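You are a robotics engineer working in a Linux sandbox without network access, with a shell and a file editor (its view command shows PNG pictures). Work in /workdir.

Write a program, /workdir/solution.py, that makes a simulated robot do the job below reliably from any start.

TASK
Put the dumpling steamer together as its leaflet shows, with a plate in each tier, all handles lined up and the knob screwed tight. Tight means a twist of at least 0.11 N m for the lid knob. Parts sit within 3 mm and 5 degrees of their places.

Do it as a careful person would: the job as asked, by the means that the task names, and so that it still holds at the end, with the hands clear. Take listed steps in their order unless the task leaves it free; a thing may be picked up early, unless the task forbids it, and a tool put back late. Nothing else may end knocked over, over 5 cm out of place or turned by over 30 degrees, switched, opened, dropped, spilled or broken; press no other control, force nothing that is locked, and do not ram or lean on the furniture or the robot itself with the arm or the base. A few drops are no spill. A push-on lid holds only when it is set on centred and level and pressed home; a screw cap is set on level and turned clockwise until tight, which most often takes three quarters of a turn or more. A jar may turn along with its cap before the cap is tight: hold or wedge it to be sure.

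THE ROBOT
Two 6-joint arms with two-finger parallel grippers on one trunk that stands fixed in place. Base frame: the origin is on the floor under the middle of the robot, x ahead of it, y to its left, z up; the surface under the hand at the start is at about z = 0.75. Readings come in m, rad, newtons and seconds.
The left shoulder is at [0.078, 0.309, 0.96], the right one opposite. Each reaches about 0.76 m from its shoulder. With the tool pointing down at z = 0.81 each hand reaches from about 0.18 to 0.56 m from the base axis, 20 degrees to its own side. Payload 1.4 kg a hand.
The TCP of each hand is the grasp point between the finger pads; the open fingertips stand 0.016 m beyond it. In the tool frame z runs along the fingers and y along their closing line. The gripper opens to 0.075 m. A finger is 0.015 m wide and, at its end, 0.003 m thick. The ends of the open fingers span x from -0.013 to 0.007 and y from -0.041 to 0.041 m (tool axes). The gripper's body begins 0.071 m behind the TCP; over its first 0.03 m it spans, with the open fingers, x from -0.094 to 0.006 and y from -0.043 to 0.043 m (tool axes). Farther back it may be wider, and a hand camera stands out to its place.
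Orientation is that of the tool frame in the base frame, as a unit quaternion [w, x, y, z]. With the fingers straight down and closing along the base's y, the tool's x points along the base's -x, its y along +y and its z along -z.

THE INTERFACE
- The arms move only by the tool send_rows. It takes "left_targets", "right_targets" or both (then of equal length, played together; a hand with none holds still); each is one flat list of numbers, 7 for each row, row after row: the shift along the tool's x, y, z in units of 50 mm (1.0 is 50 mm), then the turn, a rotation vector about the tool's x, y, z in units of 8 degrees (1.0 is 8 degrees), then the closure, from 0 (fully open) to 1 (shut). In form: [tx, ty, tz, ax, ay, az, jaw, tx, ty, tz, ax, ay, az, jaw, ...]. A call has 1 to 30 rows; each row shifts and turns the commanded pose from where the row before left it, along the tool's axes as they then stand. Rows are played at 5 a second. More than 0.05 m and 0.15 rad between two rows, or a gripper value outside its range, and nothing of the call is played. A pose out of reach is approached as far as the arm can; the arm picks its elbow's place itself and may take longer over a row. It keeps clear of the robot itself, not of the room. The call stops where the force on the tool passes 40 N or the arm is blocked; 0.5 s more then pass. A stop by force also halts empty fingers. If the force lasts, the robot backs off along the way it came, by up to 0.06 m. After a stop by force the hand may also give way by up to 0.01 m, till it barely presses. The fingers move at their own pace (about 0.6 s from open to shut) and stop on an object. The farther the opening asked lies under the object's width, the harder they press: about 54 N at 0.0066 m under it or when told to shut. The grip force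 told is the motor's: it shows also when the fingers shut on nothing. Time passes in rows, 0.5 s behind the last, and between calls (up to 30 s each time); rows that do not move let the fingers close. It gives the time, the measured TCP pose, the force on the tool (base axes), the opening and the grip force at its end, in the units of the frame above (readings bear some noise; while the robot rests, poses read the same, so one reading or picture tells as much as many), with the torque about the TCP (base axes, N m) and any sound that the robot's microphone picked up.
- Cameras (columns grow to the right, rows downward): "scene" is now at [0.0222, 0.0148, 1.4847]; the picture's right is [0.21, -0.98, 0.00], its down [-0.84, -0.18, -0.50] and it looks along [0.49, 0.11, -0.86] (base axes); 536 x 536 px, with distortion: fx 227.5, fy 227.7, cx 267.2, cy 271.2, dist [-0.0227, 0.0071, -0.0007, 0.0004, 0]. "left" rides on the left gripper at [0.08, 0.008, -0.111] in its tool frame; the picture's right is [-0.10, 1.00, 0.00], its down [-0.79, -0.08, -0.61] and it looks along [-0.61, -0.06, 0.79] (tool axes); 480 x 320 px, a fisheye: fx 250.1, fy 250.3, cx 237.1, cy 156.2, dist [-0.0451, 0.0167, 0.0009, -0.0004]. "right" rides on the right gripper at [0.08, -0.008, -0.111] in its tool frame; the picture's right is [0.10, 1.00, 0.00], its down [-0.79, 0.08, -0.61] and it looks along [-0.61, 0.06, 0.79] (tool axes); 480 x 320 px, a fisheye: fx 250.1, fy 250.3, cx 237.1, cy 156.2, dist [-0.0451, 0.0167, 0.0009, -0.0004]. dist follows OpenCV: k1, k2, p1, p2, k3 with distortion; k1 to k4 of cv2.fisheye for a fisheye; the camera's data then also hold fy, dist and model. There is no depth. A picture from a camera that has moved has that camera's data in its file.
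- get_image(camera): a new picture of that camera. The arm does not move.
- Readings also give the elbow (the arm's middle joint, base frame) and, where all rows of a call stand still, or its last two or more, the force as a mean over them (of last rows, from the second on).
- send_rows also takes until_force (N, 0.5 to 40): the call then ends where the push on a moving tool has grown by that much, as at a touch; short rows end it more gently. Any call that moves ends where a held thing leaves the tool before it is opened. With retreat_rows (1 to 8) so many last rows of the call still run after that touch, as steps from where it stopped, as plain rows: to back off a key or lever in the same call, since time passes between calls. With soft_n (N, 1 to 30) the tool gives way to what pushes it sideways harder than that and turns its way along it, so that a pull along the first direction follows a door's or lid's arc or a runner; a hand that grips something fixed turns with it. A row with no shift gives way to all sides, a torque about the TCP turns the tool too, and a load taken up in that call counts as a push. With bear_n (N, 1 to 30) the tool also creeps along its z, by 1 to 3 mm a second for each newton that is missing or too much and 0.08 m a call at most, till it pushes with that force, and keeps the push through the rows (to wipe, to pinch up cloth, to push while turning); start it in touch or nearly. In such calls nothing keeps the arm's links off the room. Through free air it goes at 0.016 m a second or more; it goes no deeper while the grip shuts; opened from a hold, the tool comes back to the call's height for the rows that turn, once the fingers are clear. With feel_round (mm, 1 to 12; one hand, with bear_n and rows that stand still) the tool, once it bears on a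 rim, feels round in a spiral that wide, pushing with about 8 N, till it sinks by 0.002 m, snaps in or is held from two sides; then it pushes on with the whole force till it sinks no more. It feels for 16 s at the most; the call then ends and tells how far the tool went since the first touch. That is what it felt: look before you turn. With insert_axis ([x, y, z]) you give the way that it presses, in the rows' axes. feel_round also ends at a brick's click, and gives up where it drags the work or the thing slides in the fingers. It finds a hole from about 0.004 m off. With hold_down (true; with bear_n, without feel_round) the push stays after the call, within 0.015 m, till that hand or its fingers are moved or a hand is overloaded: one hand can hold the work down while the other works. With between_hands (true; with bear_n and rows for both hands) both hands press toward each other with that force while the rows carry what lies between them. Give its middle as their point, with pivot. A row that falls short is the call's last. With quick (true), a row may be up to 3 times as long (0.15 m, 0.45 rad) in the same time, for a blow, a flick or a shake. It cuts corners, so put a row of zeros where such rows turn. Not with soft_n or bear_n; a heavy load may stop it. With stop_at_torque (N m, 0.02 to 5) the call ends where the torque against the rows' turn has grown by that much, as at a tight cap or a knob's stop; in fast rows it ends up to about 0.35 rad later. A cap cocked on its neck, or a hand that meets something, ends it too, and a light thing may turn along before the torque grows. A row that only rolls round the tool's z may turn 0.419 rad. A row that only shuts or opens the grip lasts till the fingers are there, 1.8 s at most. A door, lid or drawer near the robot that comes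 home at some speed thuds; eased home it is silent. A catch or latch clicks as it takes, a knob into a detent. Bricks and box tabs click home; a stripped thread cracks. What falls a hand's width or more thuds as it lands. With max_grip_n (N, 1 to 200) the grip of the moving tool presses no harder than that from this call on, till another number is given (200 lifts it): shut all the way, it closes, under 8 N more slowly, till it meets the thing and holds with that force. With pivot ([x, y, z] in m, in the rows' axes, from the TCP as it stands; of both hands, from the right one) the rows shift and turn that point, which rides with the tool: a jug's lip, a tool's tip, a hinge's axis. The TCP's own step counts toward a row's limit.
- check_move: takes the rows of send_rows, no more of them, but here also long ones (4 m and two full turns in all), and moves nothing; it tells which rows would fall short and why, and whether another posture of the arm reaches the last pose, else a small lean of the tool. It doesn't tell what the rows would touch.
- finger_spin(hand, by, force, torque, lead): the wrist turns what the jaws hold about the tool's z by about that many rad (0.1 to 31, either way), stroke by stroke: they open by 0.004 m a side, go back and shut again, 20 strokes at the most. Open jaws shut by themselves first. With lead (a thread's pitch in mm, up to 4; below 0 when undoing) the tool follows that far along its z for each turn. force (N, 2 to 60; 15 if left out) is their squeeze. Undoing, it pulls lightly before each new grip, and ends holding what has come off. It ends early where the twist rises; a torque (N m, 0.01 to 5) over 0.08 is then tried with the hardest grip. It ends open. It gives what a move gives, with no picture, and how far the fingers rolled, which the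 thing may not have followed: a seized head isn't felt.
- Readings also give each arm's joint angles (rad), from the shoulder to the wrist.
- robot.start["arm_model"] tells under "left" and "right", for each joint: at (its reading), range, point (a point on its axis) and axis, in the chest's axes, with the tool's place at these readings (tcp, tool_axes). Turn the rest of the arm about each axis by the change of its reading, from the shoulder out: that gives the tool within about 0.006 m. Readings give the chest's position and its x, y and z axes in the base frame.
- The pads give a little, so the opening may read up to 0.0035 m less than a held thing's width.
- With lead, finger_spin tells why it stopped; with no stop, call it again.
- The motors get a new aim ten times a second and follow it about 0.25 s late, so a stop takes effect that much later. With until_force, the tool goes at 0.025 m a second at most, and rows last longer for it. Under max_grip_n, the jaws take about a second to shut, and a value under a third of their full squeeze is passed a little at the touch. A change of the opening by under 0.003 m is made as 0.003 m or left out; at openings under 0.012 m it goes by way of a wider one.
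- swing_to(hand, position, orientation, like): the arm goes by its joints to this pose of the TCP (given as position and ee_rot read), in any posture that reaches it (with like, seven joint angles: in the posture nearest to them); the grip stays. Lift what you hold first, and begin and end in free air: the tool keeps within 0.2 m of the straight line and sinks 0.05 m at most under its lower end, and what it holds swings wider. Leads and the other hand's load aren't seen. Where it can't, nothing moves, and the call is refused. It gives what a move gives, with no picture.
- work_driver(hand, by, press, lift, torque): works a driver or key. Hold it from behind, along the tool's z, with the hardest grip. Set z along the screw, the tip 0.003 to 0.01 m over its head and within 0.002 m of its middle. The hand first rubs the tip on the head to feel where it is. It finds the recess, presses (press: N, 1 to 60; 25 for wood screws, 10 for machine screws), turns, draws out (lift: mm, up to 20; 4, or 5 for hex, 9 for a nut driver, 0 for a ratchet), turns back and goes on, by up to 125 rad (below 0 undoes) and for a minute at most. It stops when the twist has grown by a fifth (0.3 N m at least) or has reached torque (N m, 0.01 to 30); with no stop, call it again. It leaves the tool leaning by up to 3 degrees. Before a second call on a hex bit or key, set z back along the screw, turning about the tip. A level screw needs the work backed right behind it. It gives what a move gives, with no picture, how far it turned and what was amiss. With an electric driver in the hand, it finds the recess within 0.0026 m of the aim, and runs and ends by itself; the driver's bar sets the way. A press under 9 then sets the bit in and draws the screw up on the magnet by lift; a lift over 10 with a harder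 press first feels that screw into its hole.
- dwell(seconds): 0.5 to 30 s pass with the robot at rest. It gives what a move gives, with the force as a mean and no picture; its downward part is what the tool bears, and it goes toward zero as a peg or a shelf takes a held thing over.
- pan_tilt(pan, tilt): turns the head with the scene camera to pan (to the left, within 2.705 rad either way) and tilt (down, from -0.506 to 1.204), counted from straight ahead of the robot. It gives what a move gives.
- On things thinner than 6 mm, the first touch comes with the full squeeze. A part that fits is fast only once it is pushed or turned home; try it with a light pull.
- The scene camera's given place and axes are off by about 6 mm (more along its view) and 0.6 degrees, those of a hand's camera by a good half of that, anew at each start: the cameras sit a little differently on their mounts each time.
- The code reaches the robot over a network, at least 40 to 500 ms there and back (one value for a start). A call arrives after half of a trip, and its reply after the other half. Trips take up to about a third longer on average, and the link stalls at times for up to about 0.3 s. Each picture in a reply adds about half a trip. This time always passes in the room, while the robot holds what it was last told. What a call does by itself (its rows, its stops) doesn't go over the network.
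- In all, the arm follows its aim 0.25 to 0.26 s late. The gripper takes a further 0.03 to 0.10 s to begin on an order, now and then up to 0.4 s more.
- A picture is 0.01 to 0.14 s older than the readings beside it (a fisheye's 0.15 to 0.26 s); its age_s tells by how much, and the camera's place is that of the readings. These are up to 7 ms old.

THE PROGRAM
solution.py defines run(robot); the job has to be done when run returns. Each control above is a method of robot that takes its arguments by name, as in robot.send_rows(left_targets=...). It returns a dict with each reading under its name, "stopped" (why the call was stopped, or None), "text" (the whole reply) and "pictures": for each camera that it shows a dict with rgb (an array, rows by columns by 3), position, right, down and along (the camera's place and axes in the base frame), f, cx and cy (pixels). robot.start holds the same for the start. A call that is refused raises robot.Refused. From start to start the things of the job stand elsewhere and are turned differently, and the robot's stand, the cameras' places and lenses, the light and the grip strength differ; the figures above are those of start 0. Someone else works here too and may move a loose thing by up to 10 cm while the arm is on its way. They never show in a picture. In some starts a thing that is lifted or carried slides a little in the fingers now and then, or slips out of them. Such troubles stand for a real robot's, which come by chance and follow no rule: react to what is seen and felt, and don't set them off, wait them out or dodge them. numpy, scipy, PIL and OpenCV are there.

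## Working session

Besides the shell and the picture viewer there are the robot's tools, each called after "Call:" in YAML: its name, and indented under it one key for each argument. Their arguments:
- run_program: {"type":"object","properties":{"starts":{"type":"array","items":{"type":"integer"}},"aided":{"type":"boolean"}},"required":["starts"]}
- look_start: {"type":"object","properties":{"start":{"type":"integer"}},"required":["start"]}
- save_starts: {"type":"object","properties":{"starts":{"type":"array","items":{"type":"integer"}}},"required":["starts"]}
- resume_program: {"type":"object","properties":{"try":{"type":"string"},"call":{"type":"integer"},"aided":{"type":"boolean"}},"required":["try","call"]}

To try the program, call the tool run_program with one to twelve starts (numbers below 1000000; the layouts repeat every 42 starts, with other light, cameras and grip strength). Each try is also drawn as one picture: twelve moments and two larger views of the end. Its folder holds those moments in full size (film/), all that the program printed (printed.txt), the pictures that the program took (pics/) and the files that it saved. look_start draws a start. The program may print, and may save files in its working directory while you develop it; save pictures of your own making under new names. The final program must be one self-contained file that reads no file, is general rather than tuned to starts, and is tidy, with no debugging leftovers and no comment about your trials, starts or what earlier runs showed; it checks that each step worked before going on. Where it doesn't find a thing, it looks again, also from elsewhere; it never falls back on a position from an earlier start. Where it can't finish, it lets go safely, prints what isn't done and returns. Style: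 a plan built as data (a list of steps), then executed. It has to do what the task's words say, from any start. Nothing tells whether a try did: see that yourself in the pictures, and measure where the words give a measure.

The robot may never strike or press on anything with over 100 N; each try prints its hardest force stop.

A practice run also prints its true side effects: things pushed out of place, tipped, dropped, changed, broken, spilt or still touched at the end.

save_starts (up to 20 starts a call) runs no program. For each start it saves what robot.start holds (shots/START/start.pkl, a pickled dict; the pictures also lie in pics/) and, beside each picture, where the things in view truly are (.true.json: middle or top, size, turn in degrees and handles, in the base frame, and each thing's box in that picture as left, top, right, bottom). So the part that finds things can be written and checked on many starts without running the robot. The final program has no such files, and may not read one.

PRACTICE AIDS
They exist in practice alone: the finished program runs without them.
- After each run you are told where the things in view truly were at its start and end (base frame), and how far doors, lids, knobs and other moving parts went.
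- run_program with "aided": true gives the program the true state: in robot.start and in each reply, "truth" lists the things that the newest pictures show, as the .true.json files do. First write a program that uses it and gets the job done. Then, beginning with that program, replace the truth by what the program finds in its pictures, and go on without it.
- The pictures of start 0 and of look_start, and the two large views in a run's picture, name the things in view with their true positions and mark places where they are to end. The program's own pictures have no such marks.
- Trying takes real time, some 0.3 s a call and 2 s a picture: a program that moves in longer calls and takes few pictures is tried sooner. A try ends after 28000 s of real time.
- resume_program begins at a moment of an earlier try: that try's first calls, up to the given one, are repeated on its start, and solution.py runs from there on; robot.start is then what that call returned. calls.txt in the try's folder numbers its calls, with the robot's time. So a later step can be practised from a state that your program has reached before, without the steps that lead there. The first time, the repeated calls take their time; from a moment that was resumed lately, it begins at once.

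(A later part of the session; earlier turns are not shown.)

```bash
cd /workdir && cat src/g_plan.py src/h_job.py
```

```text
# ---------------------------------------------------------------- choosing grips

SEAT = {'tier': 10 * MM, 'lid': 10 * MM, 'plate': 39 * MM, 'knob': 8 * MM}    # how deep each part sinks into its place
LEAN = {'tier': 6 * DEG, 'lid': 6 * DEG, 'plate': 9 * DEG, 'knob': 0}         # how it leans while it is brought in
DIP = {'tier': 5 * MM, 'lid': 5 * MM, 'plate': 8 * MM}                        # how deep its low edge goes in first
WIDTH = {'tier': 3 * MM, 'lid': 5 * MM, 'plate': 14.5 * MM, 'knob': 31 * MM}  # between the fingers
OPENING = {'tier': 22 * MM, 'lid': 26 * MM, 'plate': 40 * MM, 'knob': 54 * MM}
SQUEEZE = {'tier': 200, 'lid': 200, 'plate': 200, 'knob': 25}
TIP_HEIGHT = {'tier': 31 * MM, 'lid': 34 * MM, 'plate': 8 * MM, 'knob': 11.5 * MM}
FINGERTIPS = np.array([(-4, 0, 16.5), (6, 0, 16.5)]) * MM


def middle_grip(kind, yaw, tilt):
    """A tool frame in the part's frame, with the pads at its axis."""
    T = tool((0, 0, 0), yaw, tilt)
    pad = apply(T, np.array([-1.5, 0, 9]) * MM)
    return frame((-pad[0], -pad[1], TIP_HEIGHT[kind] - apply(T, FINGERTIPS)[:, 2].min()), T[:3, :3])


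@lru_cache
def grips(kind):
    """Tool frames in the part's frame, and a cost for each. A tier is held by its wall, the others by their middle."""
    frames, costs = [], []
    for yaw, tilt in itertools.product(np.arange(0, 360, 10) * DEG, np.arange(0, 46, 5) * DEG):
        for side in (1, -1) if kind == 'tier' else (0,):
            frames.append(shifted(middle_grip(kind, yaw, tilt), side * 70.5 * MM * heading(yaw + np.pi / 2)))
            costs.append(((tilt - 15 * DEG) / (25 * DEG)) ** 2)
    return np.array(frames), np.array(costs)


def tipping_grips(lean, by):
    """Tool frames in the frame of a knob that leans this far, from which the wrist can tip it back by an angle."""
    pad = np.array([-1.5, 0, 9]) * MM
    held = UP * (3.5 if lean == ON_HEAD else 18) * MM
    tilts = np.arange(-38 * DEG, 51 * DEG - by, 5 * DEG)
    tools = [tool((0, 0, 0), yaw, tilt + more) for tilt in tilts for yaw, more in ((0, 0), (np.pi, by))]
    frames = [frame(held, rot([0, -lean, 0])) @ T @ frame(-pad) for T in tools]
    return np.array(frames), np.repeat(((tilts + by / 2 - 6 * DEG) / (15 * DEG)) ** 2, 2)


def right_side(part):
    """The heading from a part's axis to the handle that lies on the robot's right."""
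    return wrap(yaw_of(part.T) + np.pi / 2, np.pi) - np.pi / 2


def handle_grip(part, back=0.):
    """The tool frame that takes a part's right handle by its ends, or that lies `back` behind that."""
    out = right_side(part)
    T = tool((0, 0, 0), out + np.pi, 70 * DEG)
    tips = part.p + heading(out) * 80 * MM + UP * (part.shape.handle_z - 7 * MM)
    return shifted(T, tips - apply(T, FINGERTIPS[1] + UP * back))


def back_off(T, height):
    """A tool frame raised by `height`, and drawn back half as far as its fingers lean."""
    return shifted(T, height * (UP - .5 * T[..., :3, 2] * [1, 1, 0]))


def strain(side, frames):
    """A cost for tool frames that grows toward the end of the arm's reach."""
    room = joint_room(side, frames)
    return np.where(room < .07, np.inf, (np.maximum(.35 - room, 0) / .18) ** 2)


def low_side(kind, grip):
    """The level direction, in the part's frame, of the edge that enters first: at the fingers or toward the wrist."""
    return unit((grip[..., :3, 3] if kind == 'tier' else grip[..., :3, 0] - grip[..., :3, 2]) * [1, 1, 0])


def leaning(kind, grip, share=1.):
    """The part's frame, tipped about its entering edge, in its level frame."""
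    low = low_side(kind, grip)
    R = rot(np.cross(UP, low) * LEAN[kind] * share)
    T = np.tile(np.eye(4), R.shape[:-2] + (1, 1))
    T[..., :3, :3], T[..., :3, 3] = R, .068 * (low - (R @ low[..., None])[..., 0])
    return T


@dataclass
class Transfer:
    side: str
    part: Part
    grip: np.ndarray
    goal: np.ndarray
    final: bool
    cost: float


def pick_frames(T, grip):
    at = T @ grip
    return np.stack([at, back_off(at, .012), back_off(at, .025), back_off(at, .055), shifted(at, UP * .03)], -3)


def place_frames(kind, T, grip, final):
    at = T @ grip
    entry = shifted(T @ leaning(kind, grip) @ grip, UP * (SEAT[kind] + .015)) if final else shifted(at, UP * .03)
    return np.stack([at, back_off(at, .012), back_off(at, .025), back_off(at, .05), entry], -3)


def has_room(side, kind, T, frames, others, margin):
    """Whether the open hand fits at these frames, beside the part at T and the others."""
    part = Part(kind, T)
    floor = min(TABLE + BOARD, part.bottom) + min(4 * MM - margin, 0)
    return (clearance(side, frames, OPENING[kind], others, floor=floor).min() > margin
            and clearance(side, frames, OPENING[kind], [part], floor=0).min() > (5 * MM if kind == 'tier' else 0))


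def transfer(part, goals, final, others, failed=(), choice=None, sides=SIGN):
    """The easiest way to carry a part to one of these frames with one grip, in a list that is empty if there is none.

    Grips like those that have failed cost more."""
    frames, costs = choice or grips(part.kind)
    goals, found = np.array(goals), []
    for side in sides:
        cost = costs + strain(side, pick_frames(part.T, frames)).max(-1)
        for T in failed:
            cost = cost + [1.5 * (span(T, part.T @ grip) < .05) for grip in frames]
        index = np.flatnonzero(np.isfinite(cost))
        if len(index):
            at_goal = place_frames(part.kind, goals[:, None], frames[index], final)
            total = cost[index] + strain(side, at_goal).max(-1)
            total += .1 * np.linalg.norm(at_goal[..., 0, :3, 1] - (part.T @ frames[index])[:, :3, 1], axis=-1)
            found += [(total[g, i], side, index[i], g) for g, i in np.argwhere(np.isfinite(total))]
    fits = {}
    for cost, side, i, g in sorted(found)[:1500]:
        if (side, i) not in fits:
            fits[side, i] = has_room(side, part.kind, part.T, pick_frames(part.T, frames[i]), others, 5 * MM)
        at_goal = place_frames(part.kind, goals[g], frames[i], final)[:4]
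        if fits[side, i] and has_room(side, part.kind, goals[g], at_goal, others, (5 if final else 15) * MM):
            return [Transfer(side, part, frames[i], goals[g], final, cost)]
    return []


# ---------------------------------------------------------------- the job

KIT = ['pot'] + ['tier', 'plate'] * 3 + ['lid', 'knob']
RISE = {('pot', 'tier'): 60 * MM, ('tier', 'tier'): 42 * MM, ('tier', 'plate'): 13 * MM,
        ('tier', 'lid'): 42 * MM, ('lid', 'knob'): 36 * MM}
PLAY = 1.75 * MM          # how far a tier or the lid can shift each way in the rim below it
THREAD = 4 * 2 * np.pi    # how far the knob turns on its stud
STRIDE = 10 * DEG         # between the grips along a stroke
TWIST = .25               # N m at which the knob is left; it counts as tight from 0.11
PARK = {'left': tool((.17, .55, 1.02), 60 * DEG, 10 * DEG), 'right': tool((.24, -.33, 1.), 0, 0)}
HEAD = dict(pan=.33, tilt=.95)
LEANS = ring(6 * DEG, 0, 6)


def all_round(T, count):
    return [T @ level((0, 0, 0), k * 2 * np.pi / count) for k in range(count)]


def turns_of(kind, T):
    """The frames that are as good as T for this kind of part."""
    return all_round(T, 2 if SHAPES[kind].handle_z else 24)


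class Job:
    def __init__(self, robot):
        self.robot, readings = robot, dict(robot.start)
        self.hands = {side: Hand(robot, side, readings) for side in SIGN}
        self.loose, self.stack = [], []
        self.head_bias = np.eye(4)
        self.scene = None
        self.on_table = []
        self.ghosts = []
        self.failed = []
        self.failures = 0
        self.screwed = 0.

    def others(self, *parts):
        return [part for part in self.stack + self.loose if part not in parts]

    def other_hand(self, hand):
        return self.hands['left' if hand.side == 'right' else 'right']

    @property
    def handled(self):
        """The parts of the stack that have handles, from the pot up."""
        return [part for part in self.stack if part.shape.handle_z]

    def on_stack(self, part):
        return any(apart(part.T, pot.T) < .06 for pot in self.stack[:1])

    def place_for(self, kind, stack=None):
        """The frame that the next part takes on the stack."""
        below = [part for part in stack or self.stack if part.kind != 'plate'][-1]
        return level(below.p + UP * RISE[below.kind, kind], yaw_of(self.stack[0].T))

    def stack_before(self, kind):
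        """The stack as it will be when the last part of this kind is due."""
        stack = list(self.stack)
        for next_kind in KIT[len(stack):len(KIT) - 1 - KIT[::-1].index(kind)]:
            stack.append(Part(next_kind, self.place_for(next_kind, stack)))
        return stack

    # ------------------------------------------------------------ moving and looking

    def free_way(self, hand, goal, balls=None):
        load = apply(inverse(hand.grip), hand.load.shape.surface) if hand.load else None

        def room_at(frames):
            return clearance(hand.side, frames, hand.width, self.others(hand.load), load, balls=balls)

        return route(hand.side, hand.T, goal, room_at, .03) or route(hand.side, hand.T, goal, room_at, .015)

    def travel(self, hand, goal):
        other = self.other_hand(hand)
        for _ in range(3):
            way = self.free_way(hand, goal, other.balls if span(other.T, PARK[other.side]) > .08 else None)
            if not way:
                raise Trouble(f'the {hand.side} hand has no free way')
            hand.move(way, step=.025 if hand.load else .035)
            distance, angle = gap(hand.T, goal)
            if distance < .02 and angle < 8 * DEG:
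                return
        raise Trouble(f'the {hand.side} hand does not get there')

    def park(self, hand):
        if gap(hand.T, PARK[hand.side])[0] > .03:
            self.travel(hand, PARK[hand.side])

    def go_to_look(self, p, distance, parts=(), suits=lambda gaze: True):
        """Brings a hand's camera where it sees a point, or the parts there, from about this far and along a gaze that suits.

        Returns that hand, or None if there is no such place."""
        poses = list(itertools.product((1, 1.25, 1.6), (0, -.4, .4), np.arange(0, 360, 20) * DEG, np.arange(0, 46, 15) * DEG))
        frames = np.array([tool(p, yaw, tilt) @ frame(MOUNT['left'][:3, 3] * [-1, 0, -1] + far * distance * unit([.36, aside, -.93]))
                           for far, aside, yaw, tilt in poses])
        costs = np.array([2 * far + abs(aside) for far, aside, _, _ in poses])
        options = [(cost, hand, T) for side, hand in self.hands.items()
                   for cost, T in zip(costs + strain(side, frames) - joint_room(side, frames), frames) if np.isfinite(cost)]
        for _, hand, T in sorted(options, key=lambda option: option[0]):
            eye = (T @ hand.mount)[:3, 3]
            if (suits(unit(p - eye)) and clearance(hand.side, T[None], OPEN, self.others())[0] > .025
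                    and (np.linspace(eye, p, 30) > TRUNK)[:, [0, 2]].any(1).all()
                    and not hidden(p + ring(.02, 0, 6), eye, self.others(*parts)).any() and self.free_way(hand, T)):
                self.park(self.other_hand(hand))
                if hand.opening != OPEN:
                    hand.set_jaws(OPEN)
                self.travel(hand, T)
                return hand
        return None

    def look(self, hand, parts, sigma=FIXED, reach=5 * DEG, leans=()):
        """Finds parts with a hand's camera and corrects what is believed of them and of the hand."""
        view, before, other = hand.view(), [part.T for part in parts], self.other_hand(hand)
        if apart(other.T, parts[0].T) < .12:
            view.blank_all(other.T, (*finger_pieces(other.width), BODY), 4)
        around = [part for part in self.others(hand.load, *parts) if apart(part.T, view.T) < .35]
        if locate(view, parts, sigma, around, reach, leans) < FOUND[parts[-1].kind]:
            for part, T in zip(parts, before):
                part.T = T
            raise Trouble(f'the {hand.side} camera does not find the {parts[-1].kind}')
        hand.trust(view)
        return view

    def is_hidden(self, parts):
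        """Whether other parts hide most of these from the head."""
        due, in_all = (support(self.scene, parts, around)[..., 1].sum() for around in (self.others(*parts), ()))
        return due < .5 * in_all

    def still_there(self, parts, sigma):
        """Whether the head sees these parts about where they are believed; it follows them if they have shifted."""
        seen = [Part(part.kind, part.T) for part in parts]
        if self.is_hidden(parts):
            return True
        if settle(self.scene, seen, sigma, self.others(*parts)) < .33:
            return False
        distance, angle = gap(seen[0].T, parts[0].T)
        if distance > 6 * MM or angle > 6 * DEG:
            for part, found in zip(parts, seen):
                part.T = found.T
        return True

    def find_stack(self):
        """Looks for the whole stack anew, by its top."""
        top = self.handled[-1]
        fits = []
        for T in proposals(self.scene, top.kind, top.p[2], 9):
            T = min(turns_of(top.kind, T), key=lambda T: gap(T, top.T)[1])
            parts = [Part(part.kind, T @ inverse(top.T) @ part.T) for part in self.stack]
            if apart(T, top.T) < .16:
                fits.append((settle(self.scene, parts, spread_of(8, 0, 0, 8)), parts))
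        score, parts = max(fits, key=lambda fit: fit[0], default=(0, []))
        if score > .33:
            self.stack = parts

    def forget(self, part):
        """Drops a part that is not where the head has seen it; the head is not believed there again."""
        self.loose.remove(part)
        self.ghosts.append(part)

    def is_ghost(self, part):
        return any(ghost.kind == part.kind and np.linalg.norm(ghost.middle - part.middle) < .02 for ghost in self.ghosts)

    def options(self, kind, known):
        """(quality, part) for where the head sees a missing part; the one whose turn it is may have landed on the stack."""
        fits = fresh(self.scene, kind, known)
        if self.stack and kind == KIT[len(self.stack)]:
            fits += [fit for fit in candidates(self.scene, kind, known, self.place_for(kind)[2, 3] + 4 * MM) if self.on_stack(fit[1])]
        return sorted((fit for fit in fits if not self.is_ghost(fit[1])), key=lambda fit: -fit[0])

    def survey(self):
        """With the arms out of the way, finds from the head all parts that are not yet on the stack."""
        for hand in self.hands.values():
            self.park(hand)
        self.scene = View(self.robot.get_image(camera='scene')['pictures']['scene'])
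        self.scene.T = self.scene.T @ self.head_bias
        for *middle, radius in np.vstack([hand.balls for hand in self.hands.values()]):
            self.scene.blank(middle + rounded_box(0, 1, 1) / MM * max(radius, .01), 2)
        Room.wall = wall_in(self.scene)
        if self.stack and not self.still_there(self.stack, spread_of(5, 0, 0, 4)):
            self.find_stack()
        kept = [part for part in self.loose if part.kind != 'knob' and self.still_there([part], spread_of(5, 2, 2, 5))]
        known = self.stack + kept
        missing = list((Counter(KIT[:-1]) - Counter(part.kind for part in known)).elements())
        found = kept + best_set({kind: self.options(kind, known) for kind in set(missing)}, missing)
        self.on_table += [apply(part.T, ring(.06, 0, 8))[:, :2] for part in found if part not in kept]
        knobs = [part for part in self.loose if part.kind == 'knob']
        self.loose = found + self.find_knob(self.stack + found, knobs)

    def find_knob(self, around, known):
        if len(self.stack) == len(KIT):
            return []
        places = [knob for knob in knob_places(self.scene, around) if not self.is_ghost(knob)]
        for knob in known:
            places = [place for place in places if apart(place.T, knob.T) < .13]
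            if (not places or any(np.linalg.norm(place.middle - knob.middle) < .03 for place in places)
                    or hidden(knob.middle + ring(.025, -.01, 6), self.scene.T[:3, 3], around).any()):
                return known
        return places[:1]

    def search(self, kind):
        """Looks for a part with the hands' cameras: first behind the stack, then all over the table."""
        self.ghosts = []
        spots = [np.array([x, y, TABLE]) for y in (.1, -.22, .45) for x in (.55, .3)]
        for pot in self.stack[:1]:
            spots = [pot.p + .16 * heading(angle) for angle in np.array([0, -50, 50]) * DEG] + spots
        for hand in filter(None, (self.go_to_look(spot, .3) for spot in spots)):
            view, known = hand.view(), self.others()
            if kind == 'knob':
                fits = [max(knob_poses(view, knob, known), key=lambda fit: fit[0]) for knob in knob_places(view, known)[:3]]
                fits = [(score, Part(kind, T)) for score, T in fits]
            else:
                fits = fresh(view, kind, known)
            score, part = max(fits, key=lambda fit: fit[0], default=(0, None))
            if score > SURE[kind]:
                self.loose.append(part)
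                self.on_table.append(part.p[None, :2])
                return
```

```bash
cd /workdir && cat src/i_carry.py src/j_stack.py src/l_knob.py
```

```text
    # ------------------------------------------------------------ picking up and setting down

    def pick(self, way):
        hand, part, grip = self.hands[way.side], way.part, way.grip
        kind = part.kind
        sigma = spread_of(3, 3, 1 if kind == 'knob' else 3, 5)
        self.failed.append(part.T @ grip)
        self.park(self.other_hand(hand))
        hand.set_jaws(OPENING[kind])
        self.travel(hand, back_off(part.T @ grip, .055))
        expected = inverse(hand.T) @ part.T
        try:
            self.look(hand, [part], sigma, 10 * DEG, () if kind == 'knob' else LEANS)
        except Trouble:
            self.forget(part)
            raise
        if (gap(expected, inverse(hand.T) @ part.T)[0] > .025 * (1 + self.failures)
                or not has_room(hand.side, kind, part.T, pick_frames(part.T, grip), self.others(part), 2 * MM)):
            raise Trouble(f'the {kind} does not lie as expected')
        hand.reach(back_off(part.T @ grip, .025), 3 * MM)
        self.look(hand, [part], sigma)
        hand.reach(back_off(part.T @ grip, .025), 2 * MM)
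        hand.move([back_off(part.T @ grip, .012), part.T @ grip], **SLOW, until_force=20)
        for _ in range(3):
            self.look(hand, [part], sigma)
            if miss(hand.T, part.T @ grip) < 1.7 * MM:
                break
            hand.reach(part.T @ grip, 1.2 * MM)
        hand.take(part, SQUEEZE[kind])
        hand.move([shifted(hand.T, UP * .035)], step=.01)
        hand.view()
        self.failed.pop()
        return hand

    def release(self, hand):
        hand.let_go(OPENING[hand.load.kind])
        hand.move([back_off(hand.T, .012), back_off(hand.T, .04)], step=.008)

    def set_down(self, hand, goal):
        """Sets the load on the table or on a board; which of them it is shows at the touch."""
        part = hand.load
        self.failed.append(goal @ hand.grip)
        self.travel(hand, shifted(goal @ hand.grip, UP * .03))
        hand.view()
        hand.reach(shifted(goal @ hand.grip, UP * .016), 2 * MM)
        for height in np.arange(6, -13, -3) * MM:
            hand.move([shifted(goal @ hand.grip, UP * height)], step=2.5 * MM, until_force=20, onward=True)
            if (hand.read - hand.aim)[2, 3] > 5 * MM:
                break
        hand.move([shifted(hand.true(hand.aim), (hand.read - hand.aim)[2, 3] * .7 * UP)], **SLOW, onward=True)
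        part.T = shifted(goal, (part.p - goal[:3, 3]) * [1, 1, 0])
        self.release(hand)
        self.failed.pop()

    def free_places(self, part, stack):
        """(cost, frame) for spots where a part has room. Edges under it, a long way and this stack's shadow cost."""
        others, radius = self.others(part), part.shape.radius
        shade = cv2.GaussianBlur(np.log(from_above(self.scene, self.scene.grey, TABLE) + 20), (0, 0), 1.5)
        size = 2 * int((radius + .008 + .02 * (part.kind == 'knob')) / CELL) + 1
        rough = cv2.dilate(np.hypot(*np.gradient(shade)), cv2.getStructuringElement(cv2.MORPH_ELLIPSE, (size, size)))
        border = cv2.convexHull(np.float32(np.vstack(self.on_table)))
        spots = np.dstack([GRID, np.full(rough.shape, TABLE + BOARD / 2)])[::4, ::4].reshape(-1, 3)
        cost = (np.clip(rough[::4, ::4].ravel() / .02 - 1, 0, 1.5) * (4 if part.kind == 'knob' else 1)
                + 2 * np.linalg.norm(spots - stack[0].p, axis=1) + 2 * hidden(spots, self.scene.T[:3, 3], stack)
                + sum(np.linalg.norm((spots - T[:3, 3])[:, :2], axis=1) < .08 for T in self.failed))
        cost[[cv2.pointPolygonTest(border, tuple(p[:2]), True) < min(.03, radius) for p in spots]] = np.inf
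        for other in others:
            footprint = apply(inverse(other.T), spots) * [1, 1, 0] + UP * (other.shape.handle_z or 1 * MM)
            room = other.shape.distance(footprint) - radius
            cost[room < .02 + .02 * bool(part.shape.handle_z)] = np.inf
            cost += (part.kind == 'knob') * np.maximum(.12 - room, 0) * (25 if other is stack[0] else 5)
        places = []
        while np.isfinite(cost.min()):
            best = cost.argmin()
            places.append((cost[best], level(spots[best])))
            cost[np.linalg.norm(spots - spots[best], axis=1) < .05] = np.inf
        return places

    def to_stack(self, part, stack, sides=SIGN):
        """The easiest way to carry a part onto this stack with one grip."""
        others = stack + [other for other in self.loose if other is not part]
        return transfer(part, turns_of(part.kind, self.place_for(part.kind, stack)), True, others, self.failed, sides=sides)

    def relays(self, part, stack):
        """(cost, way) for carrying a part to spots from which another grip can take it onto this stack."""
        return [(way.cost + then.cost + cost + 1.5, way) for cost, spot in self.free_places(part, stack)[:20]
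                for way in transfer(part, all_round(spot, 12), False, self.others(part), self.failed)
                for then in part.if_at(way.goal, self.to_stack, stack)]

    def plan_transfer(self, parts):
        """The best next move that brings one of these parts to the stack. A part that would be hard to get later goes first."""
        def can_start(way):
            return self.free_way(self.hands[way.side], back_off(way.part.T @ way.grip, .055))

        kind = parts[0].kind
        if kind == 'knob' and tilt_of(parts[0].T) > ON_SIDE / 2:
            ways = self.rightings(parts[0], self.stack)
        else:
            ways = [(way.cost, way) for part in parts for side in SIGN
                    for way in self.to_stack(part, self.stack, [side]) if can_start(way)]
            if min([cost for cost, _ in ways], default=np.inf) > 3.5:
                ways += [way for part in parts for way in self.relays(part, self.stack)]
        later = {part: min([way.cost for way in self.to_stack(part, self.stack_before(kind))] + [4]) for part in parts}
        for _, way in sorted(ways, key=lambda way: way[0] - .9 * later[way[1].part]):
            if can_start(way):
                return way
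        raise Trouble(f'no {kind} is within reach')

    def find(self, kind):
        """The loose parts of a kind; one that has landed on the stack comes before all others."""
        for look in [self.survey] * 3 + [lambda: self.search(kind)]:
            look()
            parts = [part for part in self.loose if part.kind == kind]
            if parts and (kind != 'knob' or self.study_knob(parts[0])):
                return [part for part in parts if self.on_stack(part)] or parts
        raise Trouble(f'no {kind} is found')

    def fetch(self, parts):
        """Picks up one of these parts with a grip that suits its place. Returns the hand and that place."""
        for _ in range(6):
            way = self.plan_transfer(parts)
            hand = self.pick(way)
            if way.final:
                return hand, way.goal
            self.set_down(hand, way.goal)
            parts = self.find(way.part.kind)
        raise Trouble(f'the {way.part.kind} cannot be brought to the stack')
    # ------------------------------------------------------------ stacking

    def centre(self, hand, play):
        """Centres what the hand holds, and the parts under it, over the pot; `play` is how far it can shift each way.

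        It feels for the ends of that play. Each shorter swing then leaves one more part in the middle."""
        middle, axes = hand.T[:3, 3], np.eye(3)[:2]
        for axis in [*axes] * 2:
            aim, ends = hand.true(hand.aim), []
            for sign in (1, -1):
                hand.move([shifted(aim, axis * (axis @ (middle - aim[:3, 3]) + sign * (1.7 * play + 5 * MM)))], step=3 * MM, onward=True)
                ends.append(hand.T[:3, 3])
            middle = middle + axis * (axis @ (np.mean(ends, 0) - middle))
            for k, far in enumerate(np.arange(play - PLAY, PLAY / 2, -PLAY)):
                hand.creep(middle + (-1) ** k * 1.2 * far * axis)
            hand.creep(middle)
        for part in self.stack:
            part.T = shifted(part.T, (self.stack[0].p - part.p) * [1, 1, 0])

    def fit_in(self, hand, goal):
        """Dips the load's low edge into the rim, draws it against the wall, and lets the rest of it follow."""
        kind = hand.load.kind
        seat, dip, back = SEAT[kind], DIP[kind], 6 * MM

        def at(lean, back, up):
            low = goal[:3, :3] @ low_side(kind, hand.grip)
            return shifted(goal @ leaning(kind, hand.grip, lean), up * UP - back * low) @ hand.grip

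        self.travel(hand, at(1, back, seat + .035))
        self.look(hand, self.stack, reach=9 * DEG)
        for _ in range(4):
            hand.reach(at(1, back, seat + .008), 1.2 * MM)
            self.look(hand, self.stack)
            if miss(hand.T, at(1, back, seat + .008)) < 1.8 * MM and gap(hand.T, at(1, back, 0))[1] < 2 * DEG:
                break
        inside, gently = max(seat - dip - 6 * MM, 0), dict(step=2.5 * MM, turn=1 * DEG, until_force=30)
        hand.move([at(1, back, seat - dip)], **gently)
        hand.reach(at(1, back, seat - dip), 2 * MM, 1)
        hand.move([at(1, -5 * MM, seat - dip), at(0, -4 * MM, inside)], onward=True, **gently)
        if inside:
            if hand.load.p[2] > goal[2, 3] + inside + 6 * MM:
                return False
            hand.move([at(0, -1 * MM, inside * .7), at(0, 0, 6 * MM)], onward=True, **gently)
            if hand.load.p[2] > goal[2, 3] + 14 * MM:
                return False
            self.centre(hand, PLAY * len(self.handled) + .5 * MM)
            hand.move([shifted(hand.true(hand.aim), UP * (goal[2, 3] - hand.load.p[2]))], onward=True, **gently)
            return True
        hand.move([at(0, -1 * MM, -2 * MM), at(0, 0, -5 * MM)], onward=True, **gently)
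        sunk = hand.load.p[2] < goal[2, 3] + 4 * MM
        hand.move([at(0, 0, -2 * MM)], onward=True, **gently)
        return sunk

    def misfit(self, part):
        """How a part sits on the stack: its sideways shift, height and tilt from its place."""
        T = inverse(self.place_for(part.kind)) @ part.T
        return np.linalg.norm(T[:2, 3]), T[2, 3], tilt_of(T)

    def accept(self, hand, part, reach=5 * DEG):
        """Looks whether a part sits in its place, and if so counts it to the stack."""
        view = self.look(hand, self.stack + [part], reach=reach)
        refine([view], [(self.stack, FIXED), ([part], spread_of(3, 3, 3, 4))], (3, 2, 1.5, 1, 1))
        shift, height, tilt = self.misfit(part)
        seen = quality(support(view, [part], self.stack)[0]) > FOUND[part.kind]
        if not (seen and shift < 4.5 * MM and -6 * MM < height < 3.5 * MM and tilt < 3 * DEG):
            return False
        part.T = level([*part.p[:2], self.place_for(part.kind)[2, 3]], yaw_of(part.T))
        self.loose.remove(part)
        self.stack.append(part)
        return True

    def add(self, kind):
        parts = self.find(kind)
        hand = self.on_stack(parts[0]) and self.go_to_look(parts[0].middle, .22, self.stack + parts[:1])
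        if hand and self.accept(hand, parts[0], 9 * DEG):
            return
        hand, goal = self.fetch(parts)
        part = hand.load
        for _ in range(3):
            if self.fit_in(hand, goal):
                break
            hand.move([shifted(hand.true(hand.aim), UP * (SEAT[kind] + .025))], step=.008, onward=True)
        else:
            raise Trouble(f'the {kind} does not go into its place')
        self.release(hand)
        if not self.accept(hand, part):
            raise Trouble(f'the {kind} does not sit in its place')
    # ------------------------------------------------------------ the knob

    def study_knob(self, knob):
        """Looks aslant at the loose knob, in doubt from several sides, to tell how it rests. Returns whether it is there."""
        def suits(gaze):
            before_table = (knob.middle + .04 * gaze)[0] > min(.2, knob.middle[0] - .01)
            return before_table and -.87 < gaze[2] < -.45 and all(gaze @ other < .85 for other in gazes)

        gazes, scores, frames = [], [], []
        while len(gazes) < 3 and (hand := self.go_to_look(knob.middle, .19, [knob], suits)):
            gazes.append(unit(knob.middle - (hand.T @ hand.mount)[:3, 3]))
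            for kept, found in zip((scores, frames), zip(*knob_poses(hand.view(), knob, self.others(knob)))):
                kept.append(found)
            totals = np.maximum(scores, 0).sum(0)
            best = totals.argmax()
            rival = max(total for total, T in zip(totals, frames[0]) if T[:3, 2] @ frames[0][best][:3, 2] < .75)
            if totals[best] > rival + .22 or (len(gazes) > 1 and totals[best] < FOUND['knob']):
                break
        if not gazes or np.max(scores, 0)[best] < FOUND['knob'] + .05:
            self.forget(knob)
            return False
        knob.T = frames[np.argmax(scores, 0)[best]][best]
        return True

    def tippings(self, knob, stack, lean, after, places):
        """(cost, way) for changing the knob's lean and setting it down; the cost includes the moves that must follow."""
        frames, costs = tipping_grips(lean, lean - after)
        ways = []
        for cost, spot in places:
            goals = np.array([resting('knob', spot[:3, 3], yaw, [0, after, 0]) for yaw in np.arange(0, 360, 30) * DEG])
            for turn in all_round(np.eye(4), 18 if lean == ON_HEAD else 1):
                for way in transfer(knob, goals @ inverse(turn), False, self.others(knob), self.failed, (turn @ frames, costs)):
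                    ways.append((way.cost + cost + 1.5, way, spot))
        totals = []
        for cost, way, spot in sorted(ways, key=lambda way: way[0])[:30]:
            lies = after >= ON_SIDE
            T = resting('knob', spot[:3, 3], np.arctan2(way.goal[1, 2], way.goal[0, 2]), [0, lies * ON_SIDE, 0])
            then = ([cost for cost, _ in knob.if_at(T, self.tippings, stack, ON_SIDE, 0, [(0, spot)])] if lies
                    else [way.cost for way in knob.if_at(T, self.to_stack, stack)])
            totals.append((cost + min(then, default=8), way))
        return totals

    def rightings(self, knob, stack):
        """(cost, way) for the next move of a knob that is not upright: from its head onto its side, from there up or aside."""
        lean = min((ON_SIDE, ON_RIM, ON_HEAD), key=lambda lean: abs(lean - tilt_of(knob.T)))
        afters = [max(lean - 83 * DEG, 0)] + [lean] * (lean < ON_HEAD)
        places = self.free_places(knob, stack)[:10]
        return [way for after in afters for way in self.tippings(knob, stack, lean, after, places)]

    def lay_out_knob(self):
        """Finds the knob. It is moved aside now if the finished stack would be in the way of the hands."""
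        finished = self.stack_before('knob')
        for _ in range(4 if self.failures < 3 else 0):
            knob, = self.find('knob')
            upright = tilt_of(knob.T) < ON_SIDE / 2
            if apart(knob.T, finished[0].T) > .22 or (upright and any(way.cost < 3.5 for way in self.to_stack(knob, finished))):
                return
            ways = self.relays(knob, finished) if upright else self.rightings(knob, finished)
            if not ways:
                return
            way = min(ways, key=lambda way: way[0])[1]
            self.set_down(self.pick(way), way.goal)

    def mount_knob(self):
        """Sets the knob on the lid's stud, so that it sinks to the start of the thread."""
        hand, goal = self.fetch(self.find('knob'))
        knob, lid, seat = hand.load, self.stack[-1], SEAT['knob']

        def at(up, aside=(0, 0, 0)):
            return level(lid.p + UP * (RISE['lid', 'knob'] + up) + aside, yaw_of(goal)) @ hand.grip

        self.travel(hand, at(seat + .03))
        self.look(hand, self.stack, reach=9 * DEG)
        for aside in [np.zeros(3), *ring(1.5 * MM, 0, 4)]:
            for _ in range(5):
                hand.reach(at(seat + 5 * MM, aside), .8 * MM, 2)
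                self.look(hand, [lid])
                if apart(hand.T, at(0, aside)) < .8 * MM:
                    break
            hand.move([at(-3 * MM, aside)], step=1.5 * MM, until_force=25)
            self.look(hand, [lid])
            if knob.p[2] - lid.p[2] < RISE['lid', 'knob'] + seat / 2:
                break
            hand.move([at(seat + 4 * MM, aside)], **SLOW, onward=True)
        else:
            raise Trouble('the knob does not go onto the stud')
        hand.move([at(0)], **SLOW, onward=True)
        self.release(hand)
        knob.T = self.place_for('knob')
        self.loose.remove(knob)
        self.stack.append(knob)

    def plan_stroke(self):
        """Grips on the knob, one after another, along the longest clockwise turn that the left arm has room for."""
        knob, balls, options = self.stack[-1], self.hands['right'].balls, []
        for tilt in np.array([10, 15, 20, 25, 30]) * DEG:
            grips = np.array([middle_grip('knob', yaw, tilt) for yaw in np.arange(90 * DEG, -151 * DEG, -STRIDE)])
            frames = shifted(grips, knob.p)
            cost = strain('left', frames) + np.where(clearance('left', frames, OPEN, [], balls=balls) < .025, np.inf, 0)
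            for count in range(5, 14):
                for k in range(len(grips) - count + 1):
                    reach = np.ptp(joints('left', frames[k:k + count])[:, :5], axis=0).sum()
                    options.append((cost[k:k + count].max() + reach / 2 - count / 3, grips[k:k + count]))
        cost, grips = min(options, key=lambda option: option[0])
        if not np.isfinite(cost):
            raise Trouble('the left arm has no room to turn the knob')
        return grips

    def read_knob(self, hand, reach=5 * DEG):
        """Looks at lid and knob. Returns how high the knob stands on the lid."""
        lid, knob = self.stack[-2:]
        knob.T = level([*lid.p[:2], knob.p[2]])
        view = self.look(hand, [lid, knob], reach=reach)
        refine([view], [([lid], FIXED), ([knob], spread_of(0, 3, 0, 0))], (2, 1.5, 1, 1))
        if quality(support(view, [knob])[0]) < FOUND['knob']:
            raise Trouble('the knob is not on the lid')
        hand.trust(view)
        return knob.p[2] - lid.p[2]

    def stroke(self, hand, frames, slowly):
        """Grips the knob and turns it along these frames. Returns the angle, and whether the twist has ended it."""
        self.grip_knob(hand, frames[0])
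        start = hand.read
        try:
            hand.move(shifted(frames[1:], UP * -2 * MM), turn=(2.1 if slowly else 5.1) * DEG, onward=True,
                      stop_at_torque=TWIST * (1 + self.failures / 5))
        except Trouble:
            if 'torque' not in hand.readings['stopped']:
                raise
        angle, stopped = gap(start, hand.read)[1], bool(hand.readings['stopped'])
        hand.set_jaws(OPENING['knob'])
        return angle, stopped

    def approach_knob(self, grips):
        """Brings the open left hand down round the knob on the lid, and turns it to the middle one of these grips."""
        hand, knob = self.hands['left'], self.stack[-1]
        hand.set_jaws(OPENING['knob'])
        self.travel(hand, back_off(shifted(grips[-1], knob.p), .045))
        self.read_knob(hand, 9 * DEG)
        hand.reach(back_off(shifted(grips[-1], knob.p), .025), 2 * MM)
        for part_way in (grips[-1:], grips[len(grips) // 2:][::-1]):
            self.read_knob(hand)
            hand.move(shifted(part_way, knob.p), step=4 * MM, until_force=20)
        self.read_knob(hand)
        return hand

    def grip_knob(self, hand, T):
        hand.reach(T, 1 * MM, 2)
        hand.set_jaws(0, SQUEEZE['knob'])
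        if abs(hand.width - WIDTH['knob']) > 3 * MM:
            raise Trouble('the left hand has missed the knob')

    def leave_knob(self, hand):
        hand.move([back_off(hand.T, .012), back_off(hand.T, .05)], step=.008)
        self.park(hand)

    def screw_knob(self):
        """The right hand holds the lid by its handle, and the left one turns the knob till the twist stops it twice."""
        self.inspect()
        self.hold(self.handled[-2])
        grips = self.plan_stroke()
        hand, knob = self.approach_knob(grips), self.stack[-1]
        at, was_stopped = len(grips) // 2, False
        for _ in range(int(2 * THREAD / (STRIDE * (len(grips) - 1))) + 4):
            hand.move(shifted(grips[at::-1], knob.p))
            height = self.read_knob(hand)
            slowly = was_stopped or self.screwed + STRIDE * len(grips) > .95 * THREAD
            angle, stopped = self.stroke(hand, shifted(grips, knob.p), slowly)
            self.screwed += angle
            if stopped and was_stopped and angle < 5 * DEG:
                break
            at, was_stopped = min(int(angle / STRIDE), len(grips) - 1), stopped
        else:
            raise Trouble('the knob does not get tight')
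        if self.screwed < .9 * THREAD and height > RISE['lid', 'knob'] - 3.5 * MM:
            raise Trouble('the knob jams before it is down')
        self.leave_knob(hand)
        self.unhold()

    def straighten(self):
        """Lines up all handles and then, by the knob, centres the parts over the pot."""
        self.line_up()
        grips = self.plan_stroke()
        grip = grips[len(grips) // 2]
        self.park(self.hands['right'])
        hand = self.approach_knob(grip[None])
        self.grip_knob(hand, shifted(grip, self.stack[-1].p))
        self.centre(hand, PLAY * len(self.handled[1:]))
        hand.set_jaws(OPENING['knob'])
        self.leave_knob(hand)
        if self.askew(3.5 * DEG):
            raise Trouble('the handles have turned')
```

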